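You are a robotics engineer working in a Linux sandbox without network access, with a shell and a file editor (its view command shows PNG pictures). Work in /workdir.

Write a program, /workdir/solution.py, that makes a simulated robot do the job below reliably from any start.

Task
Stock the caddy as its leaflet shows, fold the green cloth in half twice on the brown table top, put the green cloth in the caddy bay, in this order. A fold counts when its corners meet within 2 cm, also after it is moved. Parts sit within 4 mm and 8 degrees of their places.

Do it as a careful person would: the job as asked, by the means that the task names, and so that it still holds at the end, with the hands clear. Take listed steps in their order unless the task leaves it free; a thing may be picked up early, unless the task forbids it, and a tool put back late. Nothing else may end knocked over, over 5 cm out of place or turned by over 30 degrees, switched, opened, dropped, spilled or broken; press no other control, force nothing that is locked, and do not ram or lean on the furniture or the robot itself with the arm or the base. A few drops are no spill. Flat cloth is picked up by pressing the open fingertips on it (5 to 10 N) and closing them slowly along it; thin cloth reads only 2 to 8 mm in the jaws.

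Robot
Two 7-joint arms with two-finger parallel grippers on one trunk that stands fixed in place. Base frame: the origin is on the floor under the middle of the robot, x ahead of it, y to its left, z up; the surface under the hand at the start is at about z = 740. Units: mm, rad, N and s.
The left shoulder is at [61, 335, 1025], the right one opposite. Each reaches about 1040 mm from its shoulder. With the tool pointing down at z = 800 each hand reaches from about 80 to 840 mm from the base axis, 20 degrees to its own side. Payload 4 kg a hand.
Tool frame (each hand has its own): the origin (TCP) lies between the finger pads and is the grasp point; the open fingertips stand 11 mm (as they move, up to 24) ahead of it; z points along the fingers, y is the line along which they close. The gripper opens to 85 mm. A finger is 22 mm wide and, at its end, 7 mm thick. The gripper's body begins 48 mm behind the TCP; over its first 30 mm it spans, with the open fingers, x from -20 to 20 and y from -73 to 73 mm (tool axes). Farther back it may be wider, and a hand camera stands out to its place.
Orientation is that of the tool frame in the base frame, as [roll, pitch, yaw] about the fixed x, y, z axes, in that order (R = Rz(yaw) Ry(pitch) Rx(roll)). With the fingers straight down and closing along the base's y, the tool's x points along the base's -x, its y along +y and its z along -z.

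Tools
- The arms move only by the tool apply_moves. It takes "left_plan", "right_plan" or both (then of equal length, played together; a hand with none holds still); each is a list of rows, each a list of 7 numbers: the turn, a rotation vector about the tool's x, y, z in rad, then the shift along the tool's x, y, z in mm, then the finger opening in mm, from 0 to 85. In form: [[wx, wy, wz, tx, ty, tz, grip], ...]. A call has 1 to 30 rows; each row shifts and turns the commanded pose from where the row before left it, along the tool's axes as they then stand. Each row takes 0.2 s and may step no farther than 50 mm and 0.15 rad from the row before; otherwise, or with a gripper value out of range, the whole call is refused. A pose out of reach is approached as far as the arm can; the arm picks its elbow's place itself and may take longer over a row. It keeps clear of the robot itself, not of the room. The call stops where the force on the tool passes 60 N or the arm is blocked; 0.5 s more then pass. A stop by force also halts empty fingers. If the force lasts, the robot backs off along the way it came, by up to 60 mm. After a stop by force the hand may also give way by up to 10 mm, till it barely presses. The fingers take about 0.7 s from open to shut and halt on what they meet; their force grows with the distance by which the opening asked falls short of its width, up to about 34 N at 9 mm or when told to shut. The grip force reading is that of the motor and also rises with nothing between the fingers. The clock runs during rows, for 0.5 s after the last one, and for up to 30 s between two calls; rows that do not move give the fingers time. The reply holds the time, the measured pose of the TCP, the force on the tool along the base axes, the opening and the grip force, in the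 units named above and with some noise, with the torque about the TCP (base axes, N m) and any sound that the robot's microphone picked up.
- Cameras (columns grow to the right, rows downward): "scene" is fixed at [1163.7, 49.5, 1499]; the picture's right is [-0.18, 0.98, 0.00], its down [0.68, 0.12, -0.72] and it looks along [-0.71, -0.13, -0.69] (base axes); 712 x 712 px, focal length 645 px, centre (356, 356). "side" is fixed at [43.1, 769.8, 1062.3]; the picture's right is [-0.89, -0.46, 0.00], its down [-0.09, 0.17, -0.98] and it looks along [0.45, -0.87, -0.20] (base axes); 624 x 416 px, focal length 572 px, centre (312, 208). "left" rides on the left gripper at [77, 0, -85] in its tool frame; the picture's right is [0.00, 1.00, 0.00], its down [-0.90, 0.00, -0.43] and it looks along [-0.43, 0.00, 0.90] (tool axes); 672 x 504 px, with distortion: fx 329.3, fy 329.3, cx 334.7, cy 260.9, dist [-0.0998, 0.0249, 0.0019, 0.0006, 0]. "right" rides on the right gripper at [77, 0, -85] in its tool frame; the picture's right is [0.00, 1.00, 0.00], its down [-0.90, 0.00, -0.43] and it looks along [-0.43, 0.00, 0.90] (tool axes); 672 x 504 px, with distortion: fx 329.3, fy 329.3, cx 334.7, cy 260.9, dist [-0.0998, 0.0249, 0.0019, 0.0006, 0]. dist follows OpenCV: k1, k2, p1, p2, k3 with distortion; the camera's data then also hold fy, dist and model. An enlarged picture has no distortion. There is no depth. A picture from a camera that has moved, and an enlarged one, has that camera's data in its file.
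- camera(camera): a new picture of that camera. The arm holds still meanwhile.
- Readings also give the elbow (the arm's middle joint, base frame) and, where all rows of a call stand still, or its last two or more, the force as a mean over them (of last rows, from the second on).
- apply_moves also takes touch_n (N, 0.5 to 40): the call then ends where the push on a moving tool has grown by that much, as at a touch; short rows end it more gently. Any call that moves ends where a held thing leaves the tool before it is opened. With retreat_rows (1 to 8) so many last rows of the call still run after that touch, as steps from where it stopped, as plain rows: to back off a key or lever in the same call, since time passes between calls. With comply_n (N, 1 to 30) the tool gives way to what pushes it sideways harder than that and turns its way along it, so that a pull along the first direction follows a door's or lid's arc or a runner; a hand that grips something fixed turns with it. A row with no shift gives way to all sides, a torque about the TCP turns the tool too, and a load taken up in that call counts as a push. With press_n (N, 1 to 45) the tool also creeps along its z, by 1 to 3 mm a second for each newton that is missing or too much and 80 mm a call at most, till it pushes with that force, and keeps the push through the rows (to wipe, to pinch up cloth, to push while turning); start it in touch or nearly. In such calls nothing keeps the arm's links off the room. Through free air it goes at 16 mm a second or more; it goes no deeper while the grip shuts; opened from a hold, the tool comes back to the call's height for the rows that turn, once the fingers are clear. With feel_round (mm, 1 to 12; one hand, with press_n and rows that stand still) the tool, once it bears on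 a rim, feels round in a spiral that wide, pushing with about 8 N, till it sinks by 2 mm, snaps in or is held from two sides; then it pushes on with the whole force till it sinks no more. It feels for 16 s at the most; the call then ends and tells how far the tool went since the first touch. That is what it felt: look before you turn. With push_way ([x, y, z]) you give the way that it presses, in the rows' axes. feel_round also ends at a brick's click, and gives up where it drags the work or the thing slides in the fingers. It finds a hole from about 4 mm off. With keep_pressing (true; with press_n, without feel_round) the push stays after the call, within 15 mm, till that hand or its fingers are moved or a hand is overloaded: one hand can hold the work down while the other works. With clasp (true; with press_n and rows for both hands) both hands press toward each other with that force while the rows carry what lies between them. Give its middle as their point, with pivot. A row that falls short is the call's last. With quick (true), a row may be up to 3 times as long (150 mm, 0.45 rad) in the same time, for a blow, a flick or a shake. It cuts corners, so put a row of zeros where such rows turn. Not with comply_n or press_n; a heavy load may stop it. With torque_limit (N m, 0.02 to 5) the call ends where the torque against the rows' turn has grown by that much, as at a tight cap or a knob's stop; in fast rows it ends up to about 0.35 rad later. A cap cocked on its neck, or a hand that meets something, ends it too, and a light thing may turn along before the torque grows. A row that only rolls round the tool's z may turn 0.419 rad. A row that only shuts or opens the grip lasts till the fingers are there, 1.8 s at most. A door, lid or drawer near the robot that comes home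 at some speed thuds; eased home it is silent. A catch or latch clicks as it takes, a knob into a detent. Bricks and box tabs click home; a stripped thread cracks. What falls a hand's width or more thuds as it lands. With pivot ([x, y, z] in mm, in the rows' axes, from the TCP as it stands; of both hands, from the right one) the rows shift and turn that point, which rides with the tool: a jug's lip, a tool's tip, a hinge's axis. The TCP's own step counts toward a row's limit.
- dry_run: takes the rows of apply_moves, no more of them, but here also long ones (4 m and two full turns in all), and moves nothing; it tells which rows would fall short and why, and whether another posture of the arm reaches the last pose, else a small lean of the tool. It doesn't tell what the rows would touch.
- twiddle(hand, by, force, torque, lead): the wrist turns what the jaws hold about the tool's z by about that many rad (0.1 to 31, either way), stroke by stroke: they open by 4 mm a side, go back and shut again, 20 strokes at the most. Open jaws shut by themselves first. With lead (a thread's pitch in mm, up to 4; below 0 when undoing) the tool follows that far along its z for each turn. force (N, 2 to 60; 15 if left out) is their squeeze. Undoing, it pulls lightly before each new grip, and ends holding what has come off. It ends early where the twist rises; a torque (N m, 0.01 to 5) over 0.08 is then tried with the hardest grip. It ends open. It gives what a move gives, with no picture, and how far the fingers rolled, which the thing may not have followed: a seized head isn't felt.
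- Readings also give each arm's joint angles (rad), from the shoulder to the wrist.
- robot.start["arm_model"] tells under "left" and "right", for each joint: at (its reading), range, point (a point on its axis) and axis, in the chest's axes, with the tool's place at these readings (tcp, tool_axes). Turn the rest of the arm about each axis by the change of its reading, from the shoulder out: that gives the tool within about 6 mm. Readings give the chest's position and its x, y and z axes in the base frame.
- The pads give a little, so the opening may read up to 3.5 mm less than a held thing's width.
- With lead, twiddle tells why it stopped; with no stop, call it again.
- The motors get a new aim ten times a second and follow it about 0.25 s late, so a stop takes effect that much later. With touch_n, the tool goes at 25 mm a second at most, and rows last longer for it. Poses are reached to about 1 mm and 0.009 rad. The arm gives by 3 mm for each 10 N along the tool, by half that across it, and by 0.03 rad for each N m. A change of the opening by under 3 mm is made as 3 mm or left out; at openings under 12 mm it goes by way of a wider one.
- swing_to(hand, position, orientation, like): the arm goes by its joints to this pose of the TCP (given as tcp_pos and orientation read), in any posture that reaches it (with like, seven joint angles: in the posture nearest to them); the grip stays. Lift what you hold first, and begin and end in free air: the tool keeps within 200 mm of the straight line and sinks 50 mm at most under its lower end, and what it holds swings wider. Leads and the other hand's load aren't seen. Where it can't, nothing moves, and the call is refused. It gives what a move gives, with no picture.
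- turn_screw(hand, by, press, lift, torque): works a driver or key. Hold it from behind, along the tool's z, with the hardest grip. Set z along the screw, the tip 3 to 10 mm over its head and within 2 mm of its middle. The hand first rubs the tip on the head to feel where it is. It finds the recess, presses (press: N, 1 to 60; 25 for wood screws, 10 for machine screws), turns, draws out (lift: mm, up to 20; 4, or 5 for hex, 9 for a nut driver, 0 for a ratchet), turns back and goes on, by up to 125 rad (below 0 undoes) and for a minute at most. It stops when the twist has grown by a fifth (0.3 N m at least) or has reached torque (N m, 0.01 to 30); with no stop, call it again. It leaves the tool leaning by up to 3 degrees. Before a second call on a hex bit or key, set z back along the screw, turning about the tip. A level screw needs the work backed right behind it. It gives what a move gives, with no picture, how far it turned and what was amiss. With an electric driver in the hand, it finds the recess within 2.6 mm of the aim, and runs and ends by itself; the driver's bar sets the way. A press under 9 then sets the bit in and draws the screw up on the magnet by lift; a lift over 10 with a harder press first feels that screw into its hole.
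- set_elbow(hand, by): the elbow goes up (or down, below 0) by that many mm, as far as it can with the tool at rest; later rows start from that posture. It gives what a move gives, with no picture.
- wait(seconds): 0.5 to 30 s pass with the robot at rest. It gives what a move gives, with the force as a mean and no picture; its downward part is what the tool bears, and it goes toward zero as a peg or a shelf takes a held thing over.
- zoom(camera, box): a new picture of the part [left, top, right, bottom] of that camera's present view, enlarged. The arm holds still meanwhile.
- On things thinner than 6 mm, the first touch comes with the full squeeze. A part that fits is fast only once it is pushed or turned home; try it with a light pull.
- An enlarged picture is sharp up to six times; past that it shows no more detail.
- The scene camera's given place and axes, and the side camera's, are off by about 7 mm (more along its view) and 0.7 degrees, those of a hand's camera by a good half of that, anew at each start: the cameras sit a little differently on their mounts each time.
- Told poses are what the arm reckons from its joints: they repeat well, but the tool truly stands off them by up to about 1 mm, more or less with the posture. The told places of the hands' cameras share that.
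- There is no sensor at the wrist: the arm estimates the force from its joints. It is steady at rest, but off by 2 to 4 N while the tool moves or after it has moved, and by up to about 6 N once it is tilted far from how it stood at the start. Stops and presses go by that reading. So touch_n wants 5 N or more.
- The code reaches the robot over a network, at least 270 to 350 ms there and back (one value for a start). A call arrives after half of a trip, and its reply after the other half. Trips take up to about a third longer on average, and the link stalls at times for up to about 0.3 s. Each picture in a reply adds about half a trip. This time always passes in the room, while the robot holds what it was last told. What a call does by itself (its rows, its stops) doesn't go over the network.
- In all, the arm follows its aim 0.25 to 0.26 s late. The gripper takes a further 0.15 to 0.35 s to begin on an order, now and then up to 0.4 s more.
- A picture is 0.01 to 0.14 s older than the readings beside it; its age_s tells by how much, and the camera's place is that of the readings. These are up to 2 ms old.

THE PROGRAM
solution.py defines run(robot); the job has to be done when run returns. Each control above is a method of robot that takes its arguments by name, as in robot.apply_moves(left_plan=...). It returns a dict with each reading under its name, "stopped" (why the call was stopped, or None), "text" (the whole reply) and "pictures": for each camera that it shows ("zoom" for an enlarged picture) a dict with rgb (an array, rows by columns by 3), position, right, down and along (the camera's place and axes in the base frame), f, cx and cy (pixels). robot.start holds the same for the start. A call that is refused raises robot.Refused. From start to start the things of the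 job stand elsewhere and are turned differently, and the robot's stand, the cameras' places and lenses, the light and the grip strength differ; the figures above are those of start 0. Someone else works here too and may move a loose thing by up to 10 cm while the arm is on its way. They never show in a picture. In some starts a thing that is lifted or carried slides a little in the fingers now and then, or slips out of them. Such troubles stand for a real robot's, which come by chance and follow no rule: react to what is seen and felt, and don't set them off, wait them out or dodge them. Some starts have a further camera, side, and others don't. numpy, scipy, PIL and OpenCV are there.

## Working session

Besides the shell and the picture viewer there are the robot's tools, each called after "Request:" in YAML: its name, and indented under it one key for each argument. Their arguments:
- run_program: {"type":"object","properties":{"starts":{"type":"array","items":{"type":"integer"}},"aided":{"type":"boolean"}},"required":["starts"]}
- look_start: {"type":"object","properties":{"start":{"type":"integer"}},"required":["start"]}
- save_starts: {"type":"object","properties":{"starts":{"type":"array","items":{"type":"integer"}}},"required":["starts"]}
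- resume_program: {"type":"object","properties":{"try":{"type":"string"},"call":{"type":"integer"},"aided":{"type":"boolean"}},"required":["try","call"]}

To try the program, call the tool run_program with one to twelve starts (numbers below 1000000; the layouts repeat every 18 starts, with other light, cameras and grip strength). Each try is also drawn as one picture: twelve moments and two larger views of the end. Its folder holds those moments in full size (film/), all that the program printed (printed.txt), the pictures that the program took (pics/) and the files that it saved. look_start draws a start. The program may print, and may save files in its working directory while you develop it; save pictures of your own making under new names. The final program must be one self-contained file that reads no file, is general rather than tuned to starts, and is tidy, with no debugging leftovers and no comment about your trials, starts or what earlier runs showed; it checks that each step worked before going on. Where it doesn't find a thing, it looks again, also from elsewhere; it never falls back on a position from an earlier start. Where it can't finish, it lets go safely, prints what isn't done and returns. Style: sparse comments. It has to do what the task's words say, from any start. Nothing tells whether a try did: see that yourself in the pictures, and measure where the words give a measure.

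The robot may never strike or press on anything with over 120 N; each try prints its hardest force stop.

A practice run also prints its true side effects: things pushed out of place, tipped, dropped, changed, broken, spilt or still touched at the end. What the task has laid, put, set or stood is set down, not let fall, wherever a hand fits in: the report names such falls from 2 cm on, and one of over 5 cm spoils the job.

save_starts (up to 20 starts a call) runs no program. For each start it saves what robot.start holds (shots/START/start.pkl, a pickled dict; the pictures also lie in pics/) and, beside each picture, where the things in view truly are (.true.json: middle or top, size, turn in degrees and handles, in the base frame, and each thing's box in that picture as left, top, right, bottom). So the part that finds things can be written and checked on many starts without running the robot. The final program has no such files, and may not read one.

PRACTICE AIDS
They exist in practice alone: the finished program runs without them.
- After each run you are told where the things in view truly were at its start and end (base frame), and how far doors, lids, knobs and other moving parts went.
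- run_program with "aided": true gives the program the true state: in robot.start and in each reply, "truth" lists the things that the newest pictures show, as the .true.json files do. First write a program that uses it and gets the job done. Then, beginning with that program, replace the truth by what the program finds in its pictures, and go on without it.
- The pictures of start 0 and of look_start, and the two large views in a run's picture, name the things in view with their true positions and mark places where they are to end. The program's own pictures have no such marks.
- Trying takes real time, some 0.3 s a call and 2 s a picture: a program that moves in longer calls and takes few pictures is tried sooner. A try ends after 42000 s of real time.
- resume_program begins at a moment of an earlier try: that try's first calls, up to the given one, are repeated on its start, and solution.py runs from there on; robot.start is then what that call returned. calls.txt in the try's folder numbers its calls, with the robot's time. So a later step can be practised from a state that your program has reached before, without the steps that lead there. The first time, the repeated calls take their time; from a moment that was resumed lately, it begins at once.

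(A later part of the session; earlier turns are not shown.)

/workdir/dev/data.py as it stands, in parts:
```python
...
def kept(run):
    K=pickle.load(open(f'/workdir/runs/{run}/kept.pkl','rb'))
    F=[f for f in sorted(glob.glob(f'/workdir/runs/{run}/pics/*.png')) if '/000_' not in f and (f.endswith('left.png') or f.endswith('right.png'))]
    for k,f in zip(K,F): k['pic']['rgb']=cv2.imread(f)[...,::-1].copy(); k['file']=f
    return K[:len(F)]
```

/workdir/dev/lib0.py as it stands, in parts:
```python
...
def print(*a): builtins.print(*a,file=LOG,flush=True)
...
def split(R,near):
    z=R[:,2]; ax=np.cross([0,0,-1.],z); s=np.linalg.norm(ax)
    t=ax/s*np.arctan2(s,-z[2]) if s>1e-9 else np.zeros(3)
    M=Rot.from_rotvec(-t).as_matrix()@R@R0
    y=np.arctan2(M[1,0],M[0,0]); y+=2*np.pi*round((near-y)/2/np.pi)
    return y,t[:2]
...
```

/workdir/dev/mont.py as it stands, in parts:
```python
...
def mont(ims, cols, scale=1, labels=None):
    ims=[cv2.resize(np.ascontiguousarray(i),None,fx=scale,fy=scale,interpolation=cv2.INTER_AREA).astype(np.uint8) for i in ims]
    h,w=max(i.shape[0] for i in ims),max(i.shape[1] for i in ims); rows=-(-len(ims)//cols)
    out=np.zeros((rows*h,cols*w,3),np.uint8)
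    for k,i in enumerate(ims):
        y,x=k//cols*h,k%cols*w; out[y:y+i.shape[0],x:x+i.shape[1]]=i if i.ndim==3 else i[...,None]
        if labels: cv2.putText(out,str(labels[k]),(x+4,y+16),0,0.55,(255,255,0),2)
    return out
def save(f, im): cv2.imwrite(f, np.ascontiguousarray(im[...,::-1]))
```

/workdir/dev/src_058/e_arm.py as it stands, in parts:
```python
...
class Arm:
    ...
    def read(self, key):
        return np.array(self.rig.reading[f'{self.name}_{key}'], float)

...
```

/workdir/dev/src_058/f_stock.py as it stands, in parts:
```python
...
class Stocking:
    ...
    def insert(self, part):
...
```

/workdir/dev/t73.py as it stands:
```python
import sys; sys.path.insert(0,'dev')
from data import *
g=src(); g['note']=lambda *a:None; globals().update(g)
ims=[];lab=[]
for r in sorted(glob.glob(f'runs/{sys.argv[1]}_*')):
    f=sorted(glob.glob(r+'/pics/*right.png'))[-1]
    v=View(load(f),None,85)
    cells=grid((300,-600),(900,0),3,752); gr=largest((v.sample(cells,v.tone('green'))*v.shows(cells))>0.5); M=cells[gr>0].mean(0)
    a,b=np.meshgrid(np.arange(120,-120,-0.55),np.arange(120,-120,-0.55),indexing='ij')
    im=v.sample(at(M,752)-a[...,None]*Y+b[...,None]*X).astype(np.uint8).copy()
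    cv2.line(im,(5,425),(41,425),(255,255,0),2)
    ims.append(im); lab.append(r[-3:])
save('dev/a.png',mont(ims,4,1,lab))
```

```bash
cd /workdir; cat src/f_stock.py | cut -c1-200; python3 - <<'EOF'
import sys; sys.path.insert(0,'dev')
from data import *
K=kept('059_start553')
for i,k in enumerate(K[:40]):
    t=k['truth']; print(i,os.path.basename(k['file']),'t %.0f'%k['time'],'caddy',t['blue caddy']['centre'],t['blue caddy'].get('turn'),'w',k['width'])
I=[5,6,7,14,25,26,27,28,29,30,31,38]
save('dev/b.png',mont([K[i]['pic']['rgb'] for i in I],4,0.65,[str(i) for i in I]))
EOF
python3 dev/t73.py 059
```

```text
# ---------------------------------------------------------------- stocking

def hand_points(grip):
    """Points on the outside of the fingers, the gripper and its camera, in the tool frame."""
    tip, half = tip_reach(grip), grip / 2
    finger = [(11, half + 8, tip), (11, half + 11, tip - 18), (12, half + 16, tip - 35), (16, half + 27, tip - 48),
              (20, 63 + grip / 8, -52)]
    side = [*np.linspace(finger[:-1], finger[1:], 4)[1:].reshape(-1, 3), finger[0], (11, half, tip),
            (20, 63 + grip / 8, -80), (20, 30, -48)]
    points = [np.multiply(p, (x, y, 1)) for p in side for x in (-1, 0, 1) for y in (-1, 1)]
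    points += [(*p[:2], z) for p in 45 * ring(12) for z in (-80, -120)]
    points += [(x, y, -72) for x in (45, 65, 95) for y in (-46, -23, 0, 23, 46)]
    return np.array(points, float)


def clearance(points, posts):
    """Least distance of the points from upright cylinders (place, radius, top)."""
    return min([np.maximum(np.hypot(*(points[:, :2] - place[:2]).T) - radius, points[:, 2] - top).min()
                for place, radius, top in posts] + [99.0])


def upright_tilt(axis):
    """How far the hand leans, away from its camera, when a part with this axis in the tool frame is upright."""
    return np.arctan2(axis[0], -axis[2])


def resting_tilt(axis):
    """The tilt at which the hand sets such a part down: upright if it can lean that far, else lying."""
    if abs(axis[1]) > 0.7:
        return 0.0
    tilt = upright_tilt(axis)
    return tilt if abs(tilt) < 0.7 else wrap(tilt + np.pi / 2, np.pi)


class Stocking:
    """Finds the caddy and the parts and seats them, with the right hand. `held` is (foot, axis) in the tool frame."""
    LEEWAY = 18  # Room under a carried part: enough if it slides in the fingers, little to fall if it slips out.

    def __init__(self, rig):
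        self.rig, self.arm, self.parts = rig, rig.right, leaflet_parts()
        self.caddy, self.held, self.span, self.misses = None, None, 0, 0

    def views_round(self, place):
        turns = (-1, 0, 1) if self.arm.pose()[3] < np.pi else (1, 0, -1)
        return [self.arm.look_at(place - 35 * k * Y, np.pi + k * np.pi / 2, 400) for k in turns]

    def survey(self):
        """Finds the caddy and the parts beside it, and sets the hand camera's mount by the caddy."""
        arm, views = self.arm, self.rig.start_views()
        self.rig.left.swing(self.rig.left.home)
        older = [view for view in views if view.mount is arm.mount]
        guess = spot_caddy(older) or spot_caddy(views)
        arm.swing(arm.vantage(guess.centre if guess else arm.position, np.pi, 400))
        for attempt in range(4):
            views = self.views_round((guess.centre if guess else at((560, -300 + 150 * attempt), 0)) + 95 * Y)
            guess = spot_caddy(views)
            self.caddy = guess and fit_caddy(guess, views + older, (14, 8, 4, 3), arm.mount)
            if self.caddy:
                self.spot_parts(views)
                for part in self.parts:
                    if part.foot is None:
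                        self.find(part)
                return
            arm.mount[:], older = 0, []
            guess = guess or spot_caddy(self.rig.fixed_views())
        raise Failed('the caddy was not found')

    def refit(self, views, guess=None):
        """Sharpens the caddy's place; tells whether the pictures show it where it was, or where guessed."""
        covers = [part.body(part.foot, part.axis, 3) for part in self.parts if part.foot is not None]
        caddy = fit_caddy(guess or self.caddy, views, (14, 8, 4, 3) if guess else (5, 3, 2), covers=covers)
        note('  caddy', caddy and caddy.point(-127, 0, 0) - self.caddy.point(-127, 0, 0))  #dev
        if caddy:
            self.caddy = caddy
            for part in self.parts:
                part.foot = caddy.point(*part.seat) if part.seated else part.foot
        return caddy is not None

    def follow(self, views):
        """As refit, but also takes up a caddy that was moved."""
        return self.refit(views) or self.refit(views, spot_caddy(views))

    def find_caddy(self):
        for offset in (0, 150 * Y, -150 * Y):
            views = self.views_round(self.caddy.centre + offset)
            if self.refit(views, spot_caddy(views)):
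                return
        raise Failed('the caddy was not found again')

    def spot_parts(self, views):
        """Notes where the pictures show the parts that are still loose; gives those."""
        poses = {part: spot_part(views, part, self.caddy) for part in self.parts if not part.seated}
        for part, pose in poses.items():
            part.foot, part.axis = pose or (part.foot, part.axis)
            told(self.rig, part, pose and pose[0], f'spot {pose and pose[1]}')  #dev
        return [part for part, pose in poses.items() if pose]

    def find(self, part):
        """Looks for the part where it was last seen, and then over the rest of the table."""
        places = [self.caddy.centre + offset for offset in (150 * Y, 0, 330 * Y, -200 * Y)]
        for place in places if part.foot is None else [part.foot, *places]:
            views = self.views_round(place)
            if not self.follow(views):
                self.find_caddy()
            if part in self.spot_parts(views):
                return
        raise Failed(f'the {part.name} was not found')

    def posts(self, but):
        """What stands on the table and on the caddy."""
        posts = [(self.caddy.point(*Caddy.PEG, 0), 8, Caddy.PEG_TOP)]
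        for part in self.parts:
            if part is not but and part.foot is not None:
                top = part.body(part.foot, part.axis)[:, 2].max()
                posts += [(part.foot + k * part.height * part.axis, part.radius, top) for k in (0, 0.5, 1)]
        return posts

    def room(self, part, position, yaw, lean, grip):
        """How much room the hand has in this pose."""
        points = position + hand_points(grip) @ attitude(yaw, lean).T
        own, outside = self.caddy.own(points), self.caddy.outside(points)
        inside = np.min([own[:, 0] - Caddy.BAY[0], Caddy.BAY[1] - own[:, 0], Caddy.BAY[2] - abs(own[:, 1])], 0)
        above = 2 * (own[:, 2] - np.where(own[:, 0] < Caddy.BAY[0] - 8, Caddy.BLOCK, Caddy.RIM))
        # The leaflet may stand right behind a far part, leaning back.
        behind = max(part.body(part.foot, part.axis, 8)[:, 0].max(), self.caddy.centre[0] + Caddy.HALF[0] + 20)
        return min(clearance(points, self.posts(part)), np.max([outside, inside, above], 0).min(),
                   (behind + 0.4 * (points[:, 2] - TABLE) - points[:, 0]).min())

    def ready(self, part):
        """Whether the part stands so that it can go straight to its seat."""
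        return part.axis[2] >= 0.999 and not self.caddy.raised(part.foot)

    def grasps(self, part):
        """Ways to take the part: the TCP's place, the yaw, the tilt and the span between the jaws."""
        across = 2 * part.radius
        if part.standing:
            tip = part.foot + part.hold * part.axis
            for yaw, tilt in product(np.arange(24) * np.pi / 12, np.arange(-4, 5) * 0.15):
                yield tip + Z * (tip_reach(across) * np.cos(tilt) + 11 * abs(tilt)), yaw, tilt, across
            return
        quarters, shifts = (range(4), (0, -1, 1)) if part.axis[2] < 0.25 else ((0, 2), (0, 1, 1.6))
        ways = list(product(quarters, np.arange(-2, 3) * 0.25, shifts))
        # To stand a lying part up the hand leans far over its top, and there is room for that only toward the right.
        for quarter, tilt, shift in ways + [(0, 0.95, 0)] * bool(part.axis[1] < -0.8):
            yaw, span = angle_of(part.axis) + quarter * np.pi / 2, part.height if quarter % 2 else across
            along = attitude(yaw, tilt * heading(yaw))[:, 2]
            aside = 4 * heading(yaw) if quarter % 2 else 9 * part.axis
            tip = part.foot + part.axis * part.height / 2 + 8 * along + shift * aside
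            tip[2] = max(tip[2], part.body(part.foot, part.axis)[:, 2].min() + 5 + 11 * np.sin(abs(tilt)))
            yield tip - tip_reach(span) * along, yaw, tilt, span

    def seat_poses(self, part, held, height):
        """The hand's poses at the seat (room, place, yaw, lean) that it also reaches this much higher."""
        for yaw in self.caddy.pose[2] + np.arange(0, 2 * np.pi, np.pi / 8):
            lean = upright_tilt(held[1]) * heading(yaw)
            position = self.caddy.point(*part.seat) - attitude(yaw, lean) @ held[0]
            if self.arm.reaches(position + height * Z, yaw, lean) and self.arm.reaches(position, yaw, lean):
                yield self.room(part, position, yaw, lean, 2 * part.radius + 14), position, yaw, lean

    def best_grasp(self, part):
        """The one with most room, or None. The hand leans only as far as the reach asks, or to stand the part up."""
        options, at_seat = [], {}
        for position, yaw, tilt, span in self.grasps(part):
            lean = tilt * heading(yaw)
            held = np.array([part.foot - position, part.axis]) @ attitude(yaw, lean)
            if self.arm.reaches(position + 60 * Z, yaw, lean) and -0.65 < resting_tilt(held[1]) < 0.9:
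                room = self.room(part, position, yaw, lean, min(span + 18, 85))
                stands = -held[1][2] > 0.78 and room > 4
                turn = abs(self.arm.roll(position, yaw, lean) - np.pi)
                merit = min(room, 20) + 40 * stands - 25 * abs(tilt) - 12 * (span == part.height) - turn
                if self.ready(part):
                    if tilt not in at_seat:
                        at_seat[tilt] = max([pose[0] for pose in self.seat_poses(part, held, 100)], default=-9)
                    merit += 5 * min(at_seat[tilt], 6)
                options += [(merit, position, yaw, tilt, span)] * bool(room > 3)
        note('  grasp merit', options and round(max(o[0] for o in options)), {round(k, 2): round(v) for k, v in at_seat.items()})  #dev
        return max(options, key=lambda o: o[0])[1:] if options else None

    def nudge(self, part):
        """Draws the part away from the caddy's walls with the shut fingertips on top of it."""
        arm, caddy, middle = self.arm, self.caddy, part.foot + 0.45 * part.height * part.axis
        own, top = caddy.own(middle)[:2], middle[2] + (0.55 * part.height if part.standing else part.radius)
        high = part.body(part.foot, part.axis)[:, 2].max() + 25 - top
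        out = own - np.clip(own, np.negative(Caddy.HALF), Caddy.HALF)
        way = unit(caddy.axes[:, :2] @ out if out.any() else at(caddy.bay - middle, 0))
        goal = at(middle, top + tip_reach(0))
        yaws = [yaw for yaw in angle_of(way) + np.arange(4) * np.pi / 2 if arm.reaches(goal + 65 * Z, yaw)]
        if not yaws:
            raise Failed(f'the {part.name} is out of reach')
        yaw = max(yaws, key=lambda a: min(self.room(part, goal, a, LEVEL, 0), 6) + 9 * abs(heading(a) @ way))
        arm.fly(goal + high * Z, yaw, grip=0)
        arm.go(dict(to=goal - 8 * Z), touch_n=6, step=3)
        note('nudge', arm.position - goal, arm.read('contact_force'), way)  #dev
        arm.go(dict(by=22 * way), dict(by=40 * Z), step=5)

    def seat_yaw(self, part):
        """The yaw with most room at the part's seat."""
        options = []
        for room, position, yaw, lean in self.seat_poses(part, self.held, 80):
            inward = -heading(yaw) @ unit(self.caddy.centre - at(position, 0))
            options.append((min(room, 18) + 3 * inward - abs(self.arm.roll(position, yaw, lean) - np.pi), yaw))
        if not options:
            raise Mishap(f'the seat of the {part.name} is out of reach')
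        return max(options)[1]

    def measure(self, view, part, reaches):
        """Sharpens the part's place; tells whether the picture shows it there."""
        mark = part.foot + part.mark_middle * part.axis

        def placing(x):
            axis = rotation(x[2] * Z) @ part.axis
            return mark + at(x, 0) - part.mark_middle * axis, axis

        swing = 0.01 if part.shows_axis else 1e-4
        foot, axis, agree = fit_part([view], part, placing, np.array([2, 2, swing]) * reaches[0], reaches)
        told(self.rig, part, foot, f'measure {agree:.2f} {evidence(view, part, foot, axis):.2f}')  #dev
        if agree > 0.3:
            part.foot, part.axis = foot, axis
        # A lying part may hide most of its mark behind its body.
        return agree > 0.3 and evidence(view, part, foot, axis) > (0.3 if part.standing else 0.1)

    def pick(self, part, position, yaw, tilt, span):
        arm, self.span = self.arm, span
        lean, middle = tilt * heading(yaw), part.height / 2
        offset = position - part.foot - middle * part.axis
        above = Z * (part.body(part.foot, part.axis)[:, 2].max() + 18 + tip_reach(self.span) - position[2])
        arm.fly(arm.pulled_in(at(position, CRUISE), lean), yaw, lean, grip=min(self.span + 18, 85))
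        view, seat = arm.look(), self.caddy.point(*part.seat)
        if self.follow([view]) and dist(self.caddy.point(*part.seat), seat) > 8:
            raise Mishap('the caddy is not where it was')
        for close in (False, True):
            if not self.measure(arm.look() if close else view, part, (4, 2.5, 1.5) if close else (9, 5, 2.5)):
                raise Mishap(f'the {part.name} is not where it was')
            position = part.foot + middle * part.axis + offset
            arm.go(dict(to=position + above))
        if arm.go(dict(to=position + above - 10 * Z), dict(to=position), touch_n=12):
            raise Mishap(f'the hand met something on its way to the {part.name}')
        arm.go(dict(grip=self.span - 7), rest=2)
        note('grip', part.name, arm.width, arm.read('finger_force'), 'tilt', round(tilt, 2), 'yaw', round(yaw, 2))  #dev
        self.check_held(part)
        view = arm.look()
        self.measure(view, part, (3, 2, 1.5))
        self.note_held(view, part)

    def holding(self):
        return -4.5 < self.arm.width - self.span < 4

    def check_held(self, part):
        if not self.holding():
            raise Mishap(f'the {part.name} is not in the jaws')

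    def note_held(self, view, part):
        self.held = (part.foot - self.arm.position) @ self.arm.axes, part.axis @ self.arm.axes
        part.in_camera = view.local(part.foot), part.axis @ view.pose()[1]

    def in_hand(self, view, part):
        """Notes how the part now sits in the jaws: as before, unless the picture clearly shows that it slid."""
        self.check_held(part)
        (eye, axes), grasp, across = view.pose(), self.arm.position, self.arm.axes[:, 1]
        foot, axis = eye + axes @ part.in_camera[0], axes @ part.in_camera[1]

        def fit(sunk, tipped):
            def placing(x):
                turn = rotation((tipped + x[2]) * part.shows_axis * across)
                return grasp + turn @ (foot - grasp) - (sunk + x[0]) * Z + x[1] * np.cross(across, Z), turn @ axis
            return fit_part([view], part, placing, np.array([4, 3, 0.05]), (3, 2, 1.5))

        now = fit(0, 0)
        for tips in ([0], np.arange(-3, 4) * 0.1)[:1 + part.shows_axis]:
            if now[2] < 0.7:
                best = max((fit(sunk, tipped) for sunk in range(0, 21, 3) for tipped in tips),
                           key=lambda f: f[2] - np.linalg.norm(f[0] - foot) / 200)
                now = best if best[2] > now[2] + 0.15 else now
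        note('  in hand', (now[0] - foot) @ self.arm.axes, 57 * (now[1] - axis), round(now[2], 2), self.arm.width)  #dev
        part.foot, part.axis = now[:2] if now[2] > 0.7 and np.linalg.norm(now[0] - foot) > 2 else (foot, axis)
        told(self.rig, part, part.foot, 'held')  #dev
        self.note_held(view, part)

    def ground(self, part, points):
        """The least height at which to pass each of these places."""
        heights = np.where(self.caddy.outside(points) < 12, Caddy.RIM + self.LEEWAY, TABLE + 9)
        for place, radius, top in self.posts(part):
            near = np.linalg.norm((points - place)[..., :2], axis=-1) < radius + 11
            heights = np.maximum(heights, (top + self.LEEWAY) * near)
        return heights

    def carry(self, part, foot, yaw, tilt):
        """Takes the held part's foot to that place by the lowest way: straight, or round by the bay."""
        arm, lean = self.arm, tilt * heading(yaw)
        start = arm.pose()
        end = arm.changed(start, dict(to=foot - attitude(yaw, lean) @ self.held[0], yaw=yaw, lean=lean))
        core = np.linspace(self.held[0], self.held[0] + part.height * self.held[1], 5)
        points, shares = np.r_[hand_points(self.span), part.body(*self.held), core], np.linspace(0, 1, 41)[:, None]

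        def route(bow, turned):
            poses = start + (end - start) * np.where(np.arange(8) < 3, shares, np.minimum(shares / turned, 1))
            poses[:, :3] += bow * np.sin(np.pi * shares ** 1.5) * self.caddy.axes[:, 0]
            way = np.array([at(p, 0) + points @ attitude(p[3], p[4:7]).T for p in poses])
            poses[:, 2] = maximum_filter1d((self.ground(part, way) - way[..., 2]).max(1), 9)
            return poses[::4]

        def cost(poses):
            legs = np.diff(poses, axis=0)
            rows = np.maximum(np.linalg.norm(legs[:, :3], axis=1) / 35, np.linalg.norm(legs[:, 3:7], axis=1) / 0.14)
            reached = all(arm.reaches(p[:3], p[3], p[4:7]) for p in poses[1:-1])
            return not reached, rows @ (poses[1:, 2] - TABLE - np.linalg.norm(self.held[0]) + 10) ** 2

        poses = min((route(*way) for way in product((0, 40, 80, 120, 160), (0.5, 1))), key=cost)
        note('  route', *(poses[:, 2] - TABLE - np.linalg.norm(self.held[0])).astype(int))  #dev
        arm.go(*[dict(to=p[:3], yaw=p[3], lean=p[4:7]) for p in (*poses, end)], step=35)

    def line_up(self, part):
        """Brings the part over its seat, until a picture shows both as they were thought to be."""
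        confirmed = False
        for _ in range(5):
            held, above = self.held, self.caddy.point(*part.seat[:2], max(part.entry, Caddy.RIM) + self.LEEWAY)
            self.carry(part, above, self.seat_yaw(part), upright_tilt(held[1]))
            view = self.arm.look()
            self.in_hand(view, part)
            if not (self.follow([view]) or confirmed):
                self.find_caddy()
                confirmed = dist(self.caddy.point(*part.seat), above) < 2
            elif (dist(self.caddy.point(*part.seat), above) < 6 and np.linalg.norm(self.held[0] - held[0]) < 4
                  and abs(upright_tilt(self.held[1]) - upright_tilt(held[1])) < 0.07):
                return
        raise Mishap(f'the {part.name} could not be lined up with its seat')

    def insert(self, part):
        arm, seat = self.arm, self.caddy.point(*part.seat)
        goal, depth = seat - arm.axes @ self.held[0], part.entry - seat[2]
        arm.go(dict(to=goal + Z * (depth + 5)))
        self.check_held(part)
        touched = arm.go(dict(to=goal + Z * (depth + 3)), dict(to=goal), touch_n=8, step=4)
        note('  down', touched, arm.position - goal, arm.read('contact_force'))  #dev
        self.check_held(part)
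        if touched and arm.position[2] - goal[2] > 5:
            self.rig.play({arm: [[0] * 6 + [arm.grip]] * 3}, press_n=10, feel_round=3,
                          push_way=(-Z @ arm.axes).tolist())
            note('  felt', arm.position - goal)  #dev
        return arm.position[2] - goal[2] < min(depth - 4, 12)

    def release(self, part):
        part.foot, part.axis = self.arm.position + self.arm.axes @ self.held[0], self.arm.axes @ self.held[1]
        self.held = None
        self.arm.go(dict(grip=min(self.span + 12, 85)))
        self.arm.go(dict(by=Z * (part.height - part.hold + 25)))

    def set_in_bay(self, part):
        """Sets the held part down in the bay: upright if it can be, else lying with its top toward the right."""
        middle, tilt = self.caddy.bay, resting_tilt(self.held[1])
        axes = {yaw: attitude(yaw, tilt * heading(yaw)) @ self.held[1] for yaw in np.pi * np.linspace(1.5, 0.5, 5)}
        yaw = min(axes, key=lambda a: (not self.arm.reaches(middle + 90 * Z, a, tilt * heading(a)),
                                       round(2 * axes[a][1])))
        foot = middle - at(part.height / 2 * axes[yaw], part.body(np.zeros(3), axes[yaw])[:, 2].min())
        self.carry(part, foot + 40 * Z, yaw, tilt)
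        self.arm.go(dict(by=-20 * Z))
        self.arm.go(dict(by=-24 * Z), touch_n=7, step=4)
        self.release(part)

    def sits(self, view, part):
        self.refit([view])
        seat = self.caddy.point(*part.seat)
        foot, _, agree = fit_part([view], part, lambda x: (seat + x, Z), np.array([4, 4, 0.7]), (3, 2, 1.5))
        told(self.rig, part, foot, f'sits {agree:.2f} {foot - seat}')  #dev
        return agree > 0.4 and dist(foot, seat) < 4 and -9 < foot[2] - seat[2] < 6

    def advance(self, part):
        """One round with the part: seats it, or first stands it in the bay if it fell. Tells whether it then sits."""
        if part.axis[2] > 0.9 and dist(part.foot + part.mark_middle * part.axis, self.caddy.point(*part.seat)) < 10:
            if self.sits(self.arm.look_at(part.foot, self.caddy.pose[2] + np.pi, 240), part):
                return True
        grasp = self.best_grasp(part)
        self.misses += 1
        if grasp is None or self.misses % 3 == 0:
            self.nudge(part)
            return False
        self.pick(part, *grasp)
        self.misses = 0
        if not self.ready(part):
            self.set_in_bay(part)
            return False
        for _ in range(3):
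            self.line_up(part)
            if self.insert(part):
                self.release(part)
                return self.sits(self.arm.look(), part)
        raise Mishap(f'the {part.name} does not go into its seat')

    def let_go(self, part):
        """Frees the hand after a mishap; a part that it still holds is set down first."""
        if self.held is not None and self.holding():
            self.set_in_bay(part)
        self.held = None
        self.arm.go(dict(grip=min(self.span + 18, 85)))

    def stock(self, part):
        for attempt in range(20):
            try:
                if attempt or part.foot is None:
                    self.let_go(part)
                    self.find(part)
                if self.advance(part):
                    part.seated, part.foot, part.axis = True, self.caddy.point(*part.seat), Z
                    return
            except Mishap as mishap:
                note('MISHAP', mishap)  #dev
                self.arm.look(); self.rig.fixed_views()  #dev
                continue
        self.let_go(part)
        raise Failed(f'the {part.name} could not be seated')

0 006_right.png t 18 caddy [600.0, -366.0, 773.0] None w 85.1
1 008_right.png t 22 caddy [600.0, -366.0, 773.0] None w 85.1
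2 011_right.png t 26 caddy [600.0, -366.0, 773.0] None w 85.1
3 013_right.png t 31 caddy [600.0, -366.0, 773.0] None w 67.1
4 016_right.png t 34 caddy [600.0, -366.0, 773.0] None w 67.1
5 021_right.png t 40 caddy [600.0, -366.0, 773.0] None w 48.4
6 024_right.png t 46 caddy [600.0, -366.0, 773.0] None w 48.1
7 031_right.png t 60 caddy [595.0, -361.0, 773.0] None w 61.2
8 035_right.png t 65 caddy [595.0, -361.0, 773.0] None w 67.1
9 037_right.png t 69 caddy [595.0, -361.0, 773.0] None w 67.1
10 040_right.png t 73 caddy [595.0, -361.0, 773.0] None w 67.1
11 043_right.png t 84 caddy [595.0, -361.0, 773.0] None w 67.1
12 045_right.png t 86 caddy [595.0, -361.0, 773.0] None w 67.1
13 047_right.png t 88 caddy [595.0, -361.0, 773.0] None w 67.1
14 052_right.png t 94 caddy [595.0, -362.0, 773.0] None w 48.8
15 062_right.png t 110 caddy [595.0, -362.0, 773.0] None w 67.7
16 065_right.png t 114 caddy [595.0, -362.0, 773.0] None w 67.7
17 067_right.png t 119 caddy [595.0, -362.0, 773.0] None w 67.7
18 070_right.png t 126 caddy [595.0, -362.0, 773.0] None w 67.7
19 072_right.png t 128 caddy [595.0, -362.0, 773.0] None w 67.7
20 077_right.png t 135 caddy [595.0, -362.0, 773.0] None w 48.8
21 079_right.png t 139 caddy [595.0, -362.0, 773.0] None w 48.8
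22 085_right.png t 145 caddy [595.0, -362.0, 773.0] None w 61.2
23 087_right.png t 149 caddy [595.0, -362.0, 773.0] None w 52.4
24 090_right.png t 151 caddy [595.0, -362.0, 773.0] None w 52.4
25 094_right.png t 158 caddy [595.0, -362.0, 773.0] None w 34.7
26 097_right.png t 162 caddy [586.0, -365.0, 773.0] None w 33.1
27 099_right.png t 168 caddy [583.0, -366.0, 773.0] None w 33.1
28 106_right.png t 194 caddy [582.0, -363.0, 773.0] None w 33.1
29 112_right.png t 220 caddy [579.0, -360.0, 773.0] None w 33.1
30 117_right.png t 243 caddy [576.0, -357.0, 773.0] None w 33.1
31 128_right.png t 260 caddy [576.0, -357.0, 773.0] None w 52.4
32 130_right.png t 264 caddy [576.0, -357.0, 773.0] None w 52.4
33 132_right.png t 268 caddy [576.0, -357.0, 773.0] None w 52.4
34 135_right.png t 277 caddy [576.0, -357.0, 773.0] None w 52.4
35 137_right.png t 279 caddy [576.0, -357.0, 773.0] None w 52.4
36 141_right.png t 286 caddy [576.0, -357.0, 773.0] None w 34.7
37 143_right.png t 290 caddy [576.0, -357.0, 773.0] None w 34.7
38 149_right.png t 298 caddy [576.0, -357.0, 773.0] None w 46.4
39 151_right.png t 302 caddy [576.0, -357.0, 773.0] None w 46.4
```

View /workdir/dev/b.png

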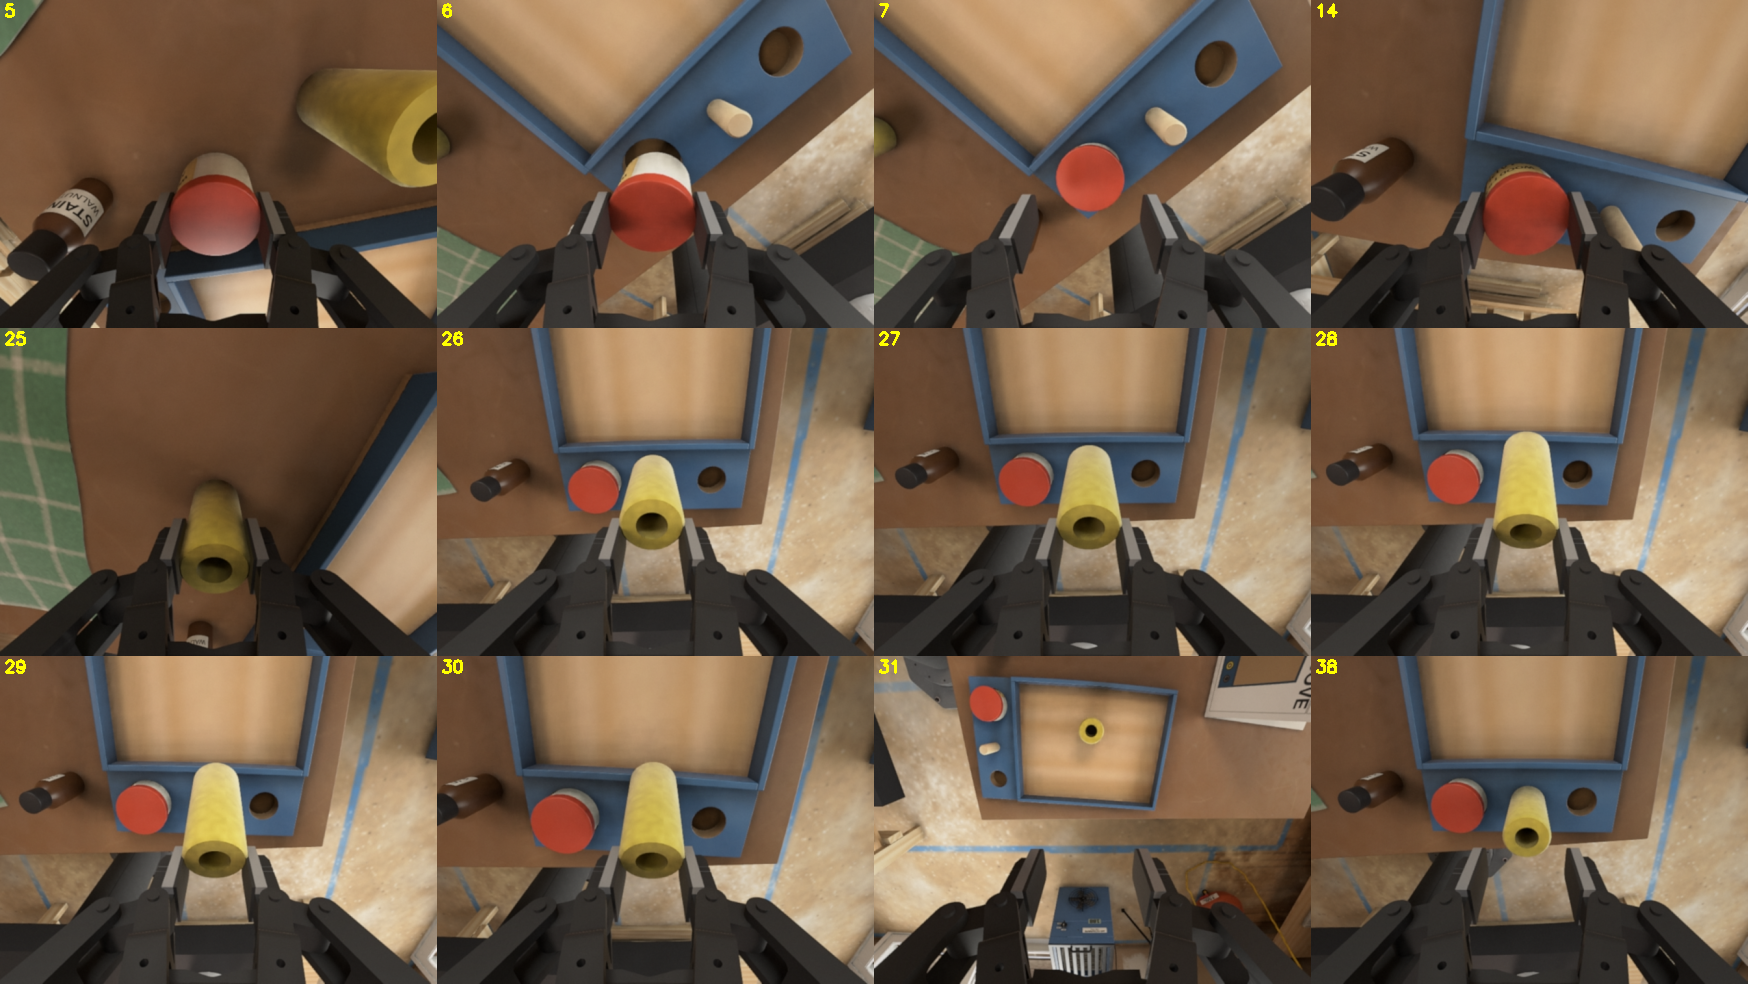

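View /workdir/dev/a.png

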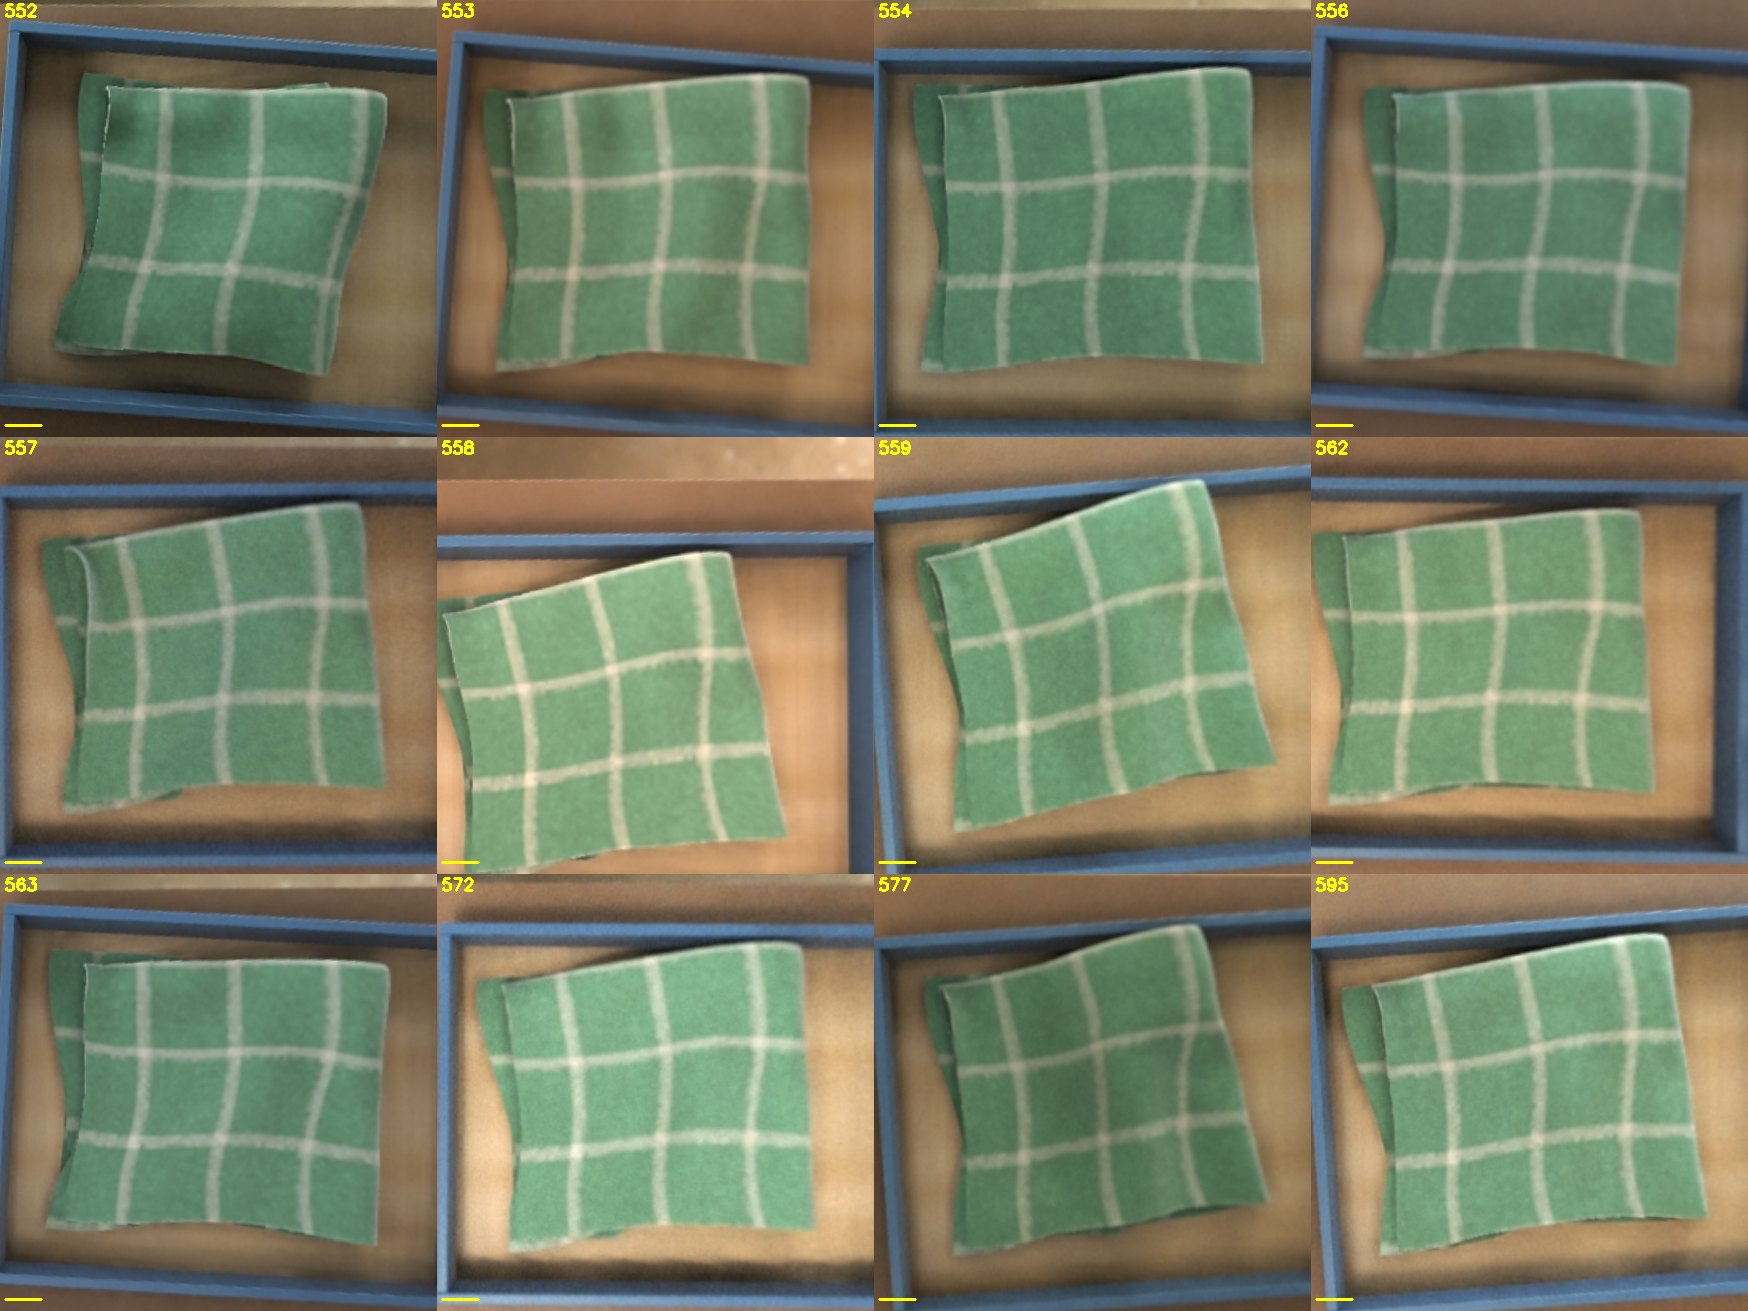

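```bash
cd /workdir; cat > dev/t126.py <<'EOF'
import glob,re,numpy as np,sys
rows=[]
for r in sorted(sum((glob.glob(f'runs/{a}_*') for a in sys.argv[1:]),[])):
    try: L=open(r+'/log.txt').read().splitlines()
    except Exception: continue
    for i,l in enumerate(L):
        if l.startswith('  in hand') and 'held' in L[i+1]:
            n=[float(x) for x in re.findall(r'-?\d+\.?\d*',l)]; m=L[i+1].split()
            e=[float(x) for x in re.findall(r'-?\d+\.?\d*',L[i+1].split('err')[1])]
            nxt=next((x for x in L[i+2:i+8] if x.startswith('  down')),'')
            rows.append((r[5:],m[1],m[3],n[:3],n[3:6],n[6],n[7],e[:3],e[3],nxt[:36]))
for p in ('filler','roller','stain'):
    a=np.array([x[5] for x in rows if x[1]==p]); print(p,len(a),np.percentile(a,[0,2,5,10,50]).round(2))
for x in rows:
    if x[5]<0.78 or np.linalg.norm(x[7])>3 or np.linalg.norm(x[3])>4: print(*x)
EOF
python3 dev/t126.py 043 047 048 051 052 053 056 059; grep -n "def fit_part" -A28 src/d_parts.py; grep -n "def evidence" -A14 src/d_parts.py; grep -n "def leaflet_parts" -A16 src/d_parts.py
```

```text
filler 95 [0.75 0.83 0.9  0.94 1.  ]
roller 90 [0.43 0.57 0.72 0.8  0.88]
stain 87 [0.8  0.82 0.83 0.85 0.93]
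043_start381 roller 11 [2.8, -0.0, -2.8] [-0.2, 1.5, -0.0] 0.88 33.2 [-0.4, -2.5, 4.8] 3.0   down False [ 0.2 -1.   4.3] [ 0.2 
043_start381 roller 12 [0.6, 0.0, -0.1] [-0.0, 0.4, -0.0] 0.82 33.2 [-0.5, -2.8, 4.3] 2.0   down False [ 0.2 -1.   4.3] [ 0.2 
048_start421 roller 18 [9.6, -0.0, 25.7] [-10.4, -4.5, -1.1] 0.61 33.7 [-9.6, -4.9, 22.4] 22.0   down True [-0.5 -0.1 21.6] [-0.3 -
048_start429 stain 16 [-6.9, 0.0, 9.5] [0.0, 0.0, 0.0] 0.95 28.4 [1.2, 1.8, -0.6] 1.0   down False [ 0.1  0.5 -0.1] [2.3 0
048_start432 filler 6 [-3.7, -0.0, 6.4] [4.6, -4.5, -0.4] 0.75 48.4 [-2.5, 1.9, -2.2] 6.0 
048_start432 filler 7 [0.2, -0.0, -0.1] [-0.1, 0.1, -0.0] 0.77 48.4 [-2.9, 1.2, -3.5] 5.0   down True [ 0.3  0.7 11.5] [-0.1  
048_start434 roller 21 [5.3, 0.0, 8.6] [0.0, 0.0, -0.0] 0.85 33.2 [-1.9, -1.6, 0.2] 0.0   down False [0.5 0.1 0.6] [-0.4  0.
048_start437 filler 6 [3.0, -0.0, 3.2] [0.1, -0.1, -0.0] 0.91 47.9 [0.9, 0.9, 0.1] 5.0   down False [-0.4  0.4  1.9] [ 1.2 
051_start452 filler 6 [-1.2, -0.0, 14.0] [-0.1, 0.1, -0.0] 0.97 47.4 [-0.9, -0.8, 0.6] 0.0   down False [ 0.1  0.4 -0.2] [ 0.5 
052_start435 stain 24 [-2.5, -0.0, 7.5] [0.0, 0.0, 0.0] 0.86 28.9 [-0.5, 1.9, -2.5] 1.0   down False [-0.7 -0.6 -1. ] [ 2.1 
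052_start435 stain 25 [-0.5, -0.0, 0.4] [0.0, 0.0, 0.0] 0.88 28.9 [-1.1, 1.5, -2.6] 1.0   down False [-0.7 -0.6 -1. ] [ 2.1 
052_start441 filler 6 [9.6, -0.0, 11.3] [-3.3, 3.6, -0.2] 1.0 48.0 [0.8, -0.5, 1.5] 1.0   down False [0.4 0.3 1.7] [-0.1 -0.
052_start447 filler 7 [4.8, -0.0, 0.3] [5.9, -6.0, -0.6] 1.0 48.5 [0.5, -0.5, -0.9] 9.0 
053_start474 filler 6 [1.8, -0.0, 8.4] [0.3, -0.1, -0.0] 0.94 48.4 [0.2, 0.2, -0.2] 0.0   down False [-0.3  0.7  0.1] [ 0.6 
053_start474 stain 17 [-0.1, 0.0, 5.5] [0.0, 0.0, 0.0] 0.9 28.8 [1.6, 0.6, -0.3] 1.0   down False [ 0.  -0.2  0.3] [-0.2 
053_start476 stain 29 [1.0, -0.1, 14.3] [0.0, 0.0, 0.0] 0.85 28.6 [1.0, 1.5, 1.1] 1.0   down False [0.3 0.1 1.4] [0.6 0.4 
056_start515 filler 12 [-1.6, 0.0, 3.9] [2.5, -1.0, -0.1] 1.0 48.4 [-1.3, 0.8, -1.6] 3.0 
059_start553 roller 26 [16.1, -0.0, 15.1] [-11.2, 0.6, -1.2] 0.66 33.1 [-12.7, 1.3, 19.4] 1.0 
059_start553 roller 27 [24.8, 0.1, 14.8] [-16.8, 0.7, -2.4] 0.67 33.1 [-16.7, 0.9, 18.8] 8.0   down True [-1.3 -0.4 23.7] [1.5 1.
059_start553 roller 28 [23.8, -0.1, -21.1] [-20.3, 0.7, -3.7] 0.45 33.1 [-22.1, 2.0, 15.2] 20.0   down True [ 0.6 -0.1 22.8] [ 3.6  
059_start553 roller 29 [27.7, 0.0, -7.4] [-23.5, 0.7, -5.1] 0.43 33.1 [-21.0, 0.9, 15.5] 18.0   down True [ 1.1 -0.1 21.9] [ 3.9  
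059_start572 filler 6 [-0.8, -0.0, 5.0] [-0.1, 0.1, -0.0] 0.95 48.0 [-1.1, 0.0, -0.6] 4.0 
74:def fit_part(views, part, placing, spread, reaches, caddy=None):
75-    """Fits the outline; placing(x) gives (foot, axis). Gives them and the share of the outline that agrees."""
76-    def misses(x):
77-        foot, axis = placing(x)
78-        slant = normals @ axis
79-        return ((foot - eyes) * normals).sum(1) + heights * slant + radii * np.sqrt(np.maximum(1 - slant ** 2, 0))
80-
81-    x = np.zeros(len(spread))
82-    for reach in reaches:
83-        tried, rows = zip(*(outline_hits(view, part, *placing(x), reach, caddy) for view in views))
84-        rows = np.concatenate(rows)
85-        if len(rows) < 12:
86-            return (*placing(x), 0.0)
87-        eyes, normals, radii, heights = rows[:, :3], rows[:, 3:6], rows[:, 6], rows[:, 7]
88-        x = least_squares(lambda x: np.r_[misses(x), x / spread], x, loss='cauchy', f_scale=reach / 5, x_scale=spread).x
89-    close = abs(misses(x)) < 0.5 + np.linalg.norm(placing(x)[0] - eyes, axis=1) / 600
90-    return (*placing(x), close.sum() / max(sum(tried), 24 * len(views)))
91-
92-
93-def guess_part(view, part, caddy, leaning):
94-    """Poses (foot, axis) that would explain a blob of the mark's colour: leaning, or else standing or lying."""
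95-    if leaning:
96-        axes = np.concatenate([np.sin(a) * ring(16) + np.cos(a) * Z for a in (0.35, 0.7, 1.0, 1.3)])
97-        stances = [(None, z, axes) for z in range(755, 840, 7)]
98-    else:
99-        stances = [(level, level + rise, axes) for level in (TABLE, Caddy.FLOOR, Caddy.BLOCK)
100-                   for rise, axes in ((part.mark_middle, [Z]), (part.radius, ring(36)))]
101-    masks = [cv2.morphologyEx(view.tone(part.tone).astype(np.uint8), cv2.MORPH_OPEN, np.ones((k, k))) for k in (3, 7)]
102-    for contour in (c for mask in masks for c in cv2.findContours(mask, cv2.RETR_EXTERNAL, cv2.CHAIN_APPROX_SIMPLE)[0]):
123:def evidence(view, part, foot, axis):
124-    """How much more of the mark's colour the picture has inside its silhouette than just round it."""
125-    shape = view.hull(part.rims(foot, axis))[:, 0] - 0.5
126-    low = np.maximum(shape.min(0).astype(int) - 12, 0)
127-    high = np.maximum(shape.max(0).astype(int) + 13, 0)
128-    window = np.s_[low[1]:high[1], low[0]:high[0]]
129-    clear, colour = view.clear[window], view.tone(part.tone)[window]
130-    if not clear.any():
131-        return 0.0
132-    inside = cv2.fillConvexPoly(np.zeros(clear.shape, np.uint8), ((shape - low) * 16).astype(np.int32), 1, shift=4)
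133-    around = clear & (cv2.dilate(inside, np.ones((17, 17))) > cv2.dilate(inside, np.ones((3, 3))))
134-    inside = clear & (inside > 0)
135-    if not around.any() or inside.sum() <= 0.4 * cv2.contourArea(shape):
136-        return 0.0
137-    return float(colour[inside].mean() - 1.5 * colour[around].mean())
32:def leaflet_parts():
33-    """The parts in the order of the leaflet's steps, each with its seat in the caddy."""
34-    wide, narrow = ((x, y, Caddy.FLOOR) for x, y, _ in Caddy.HOLES)
35-    return [Part('filler tub', 24.5, 42, ('red', 24.4, 34.2, 41.7), (23.6, 0.7, 34), 25, wide),
36-            Part('roller sleeve', 17, 76, ('yellow', 16.7, 1.7, 76.1), None, 44, (*Caddy.PEG, Caddy.BLOCK)),
37-            Part('stain bottle', 14.5, 66, ('grey', 10.4, 51.3, 66), (14.4, 0.5, 44), 24, narrow)]
38-
39-
40-def outline_hits(view, part, foot, axis, reach, caddy):
41-    """Seeks the mark's outline in the picture; given the caddy, all of the part's outline that is not sunk in it.
42-
43-    Gives how many places were tried, and a row for each hit: eye, tangent plane's normal, rim's radius and height."""
44-    sight = unit(foot + part.mark_middle * axis - view.eye)
45-    side = unit(np.cross(axis, sight))
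46-    ways = ring(60) @ np.array([side, np.cross(sight, side), sight])
47-    shapes = [part.mark, part.barrel] if caddy and part.barrel else [part.mark]
48-    tried, rows = 0, []
```

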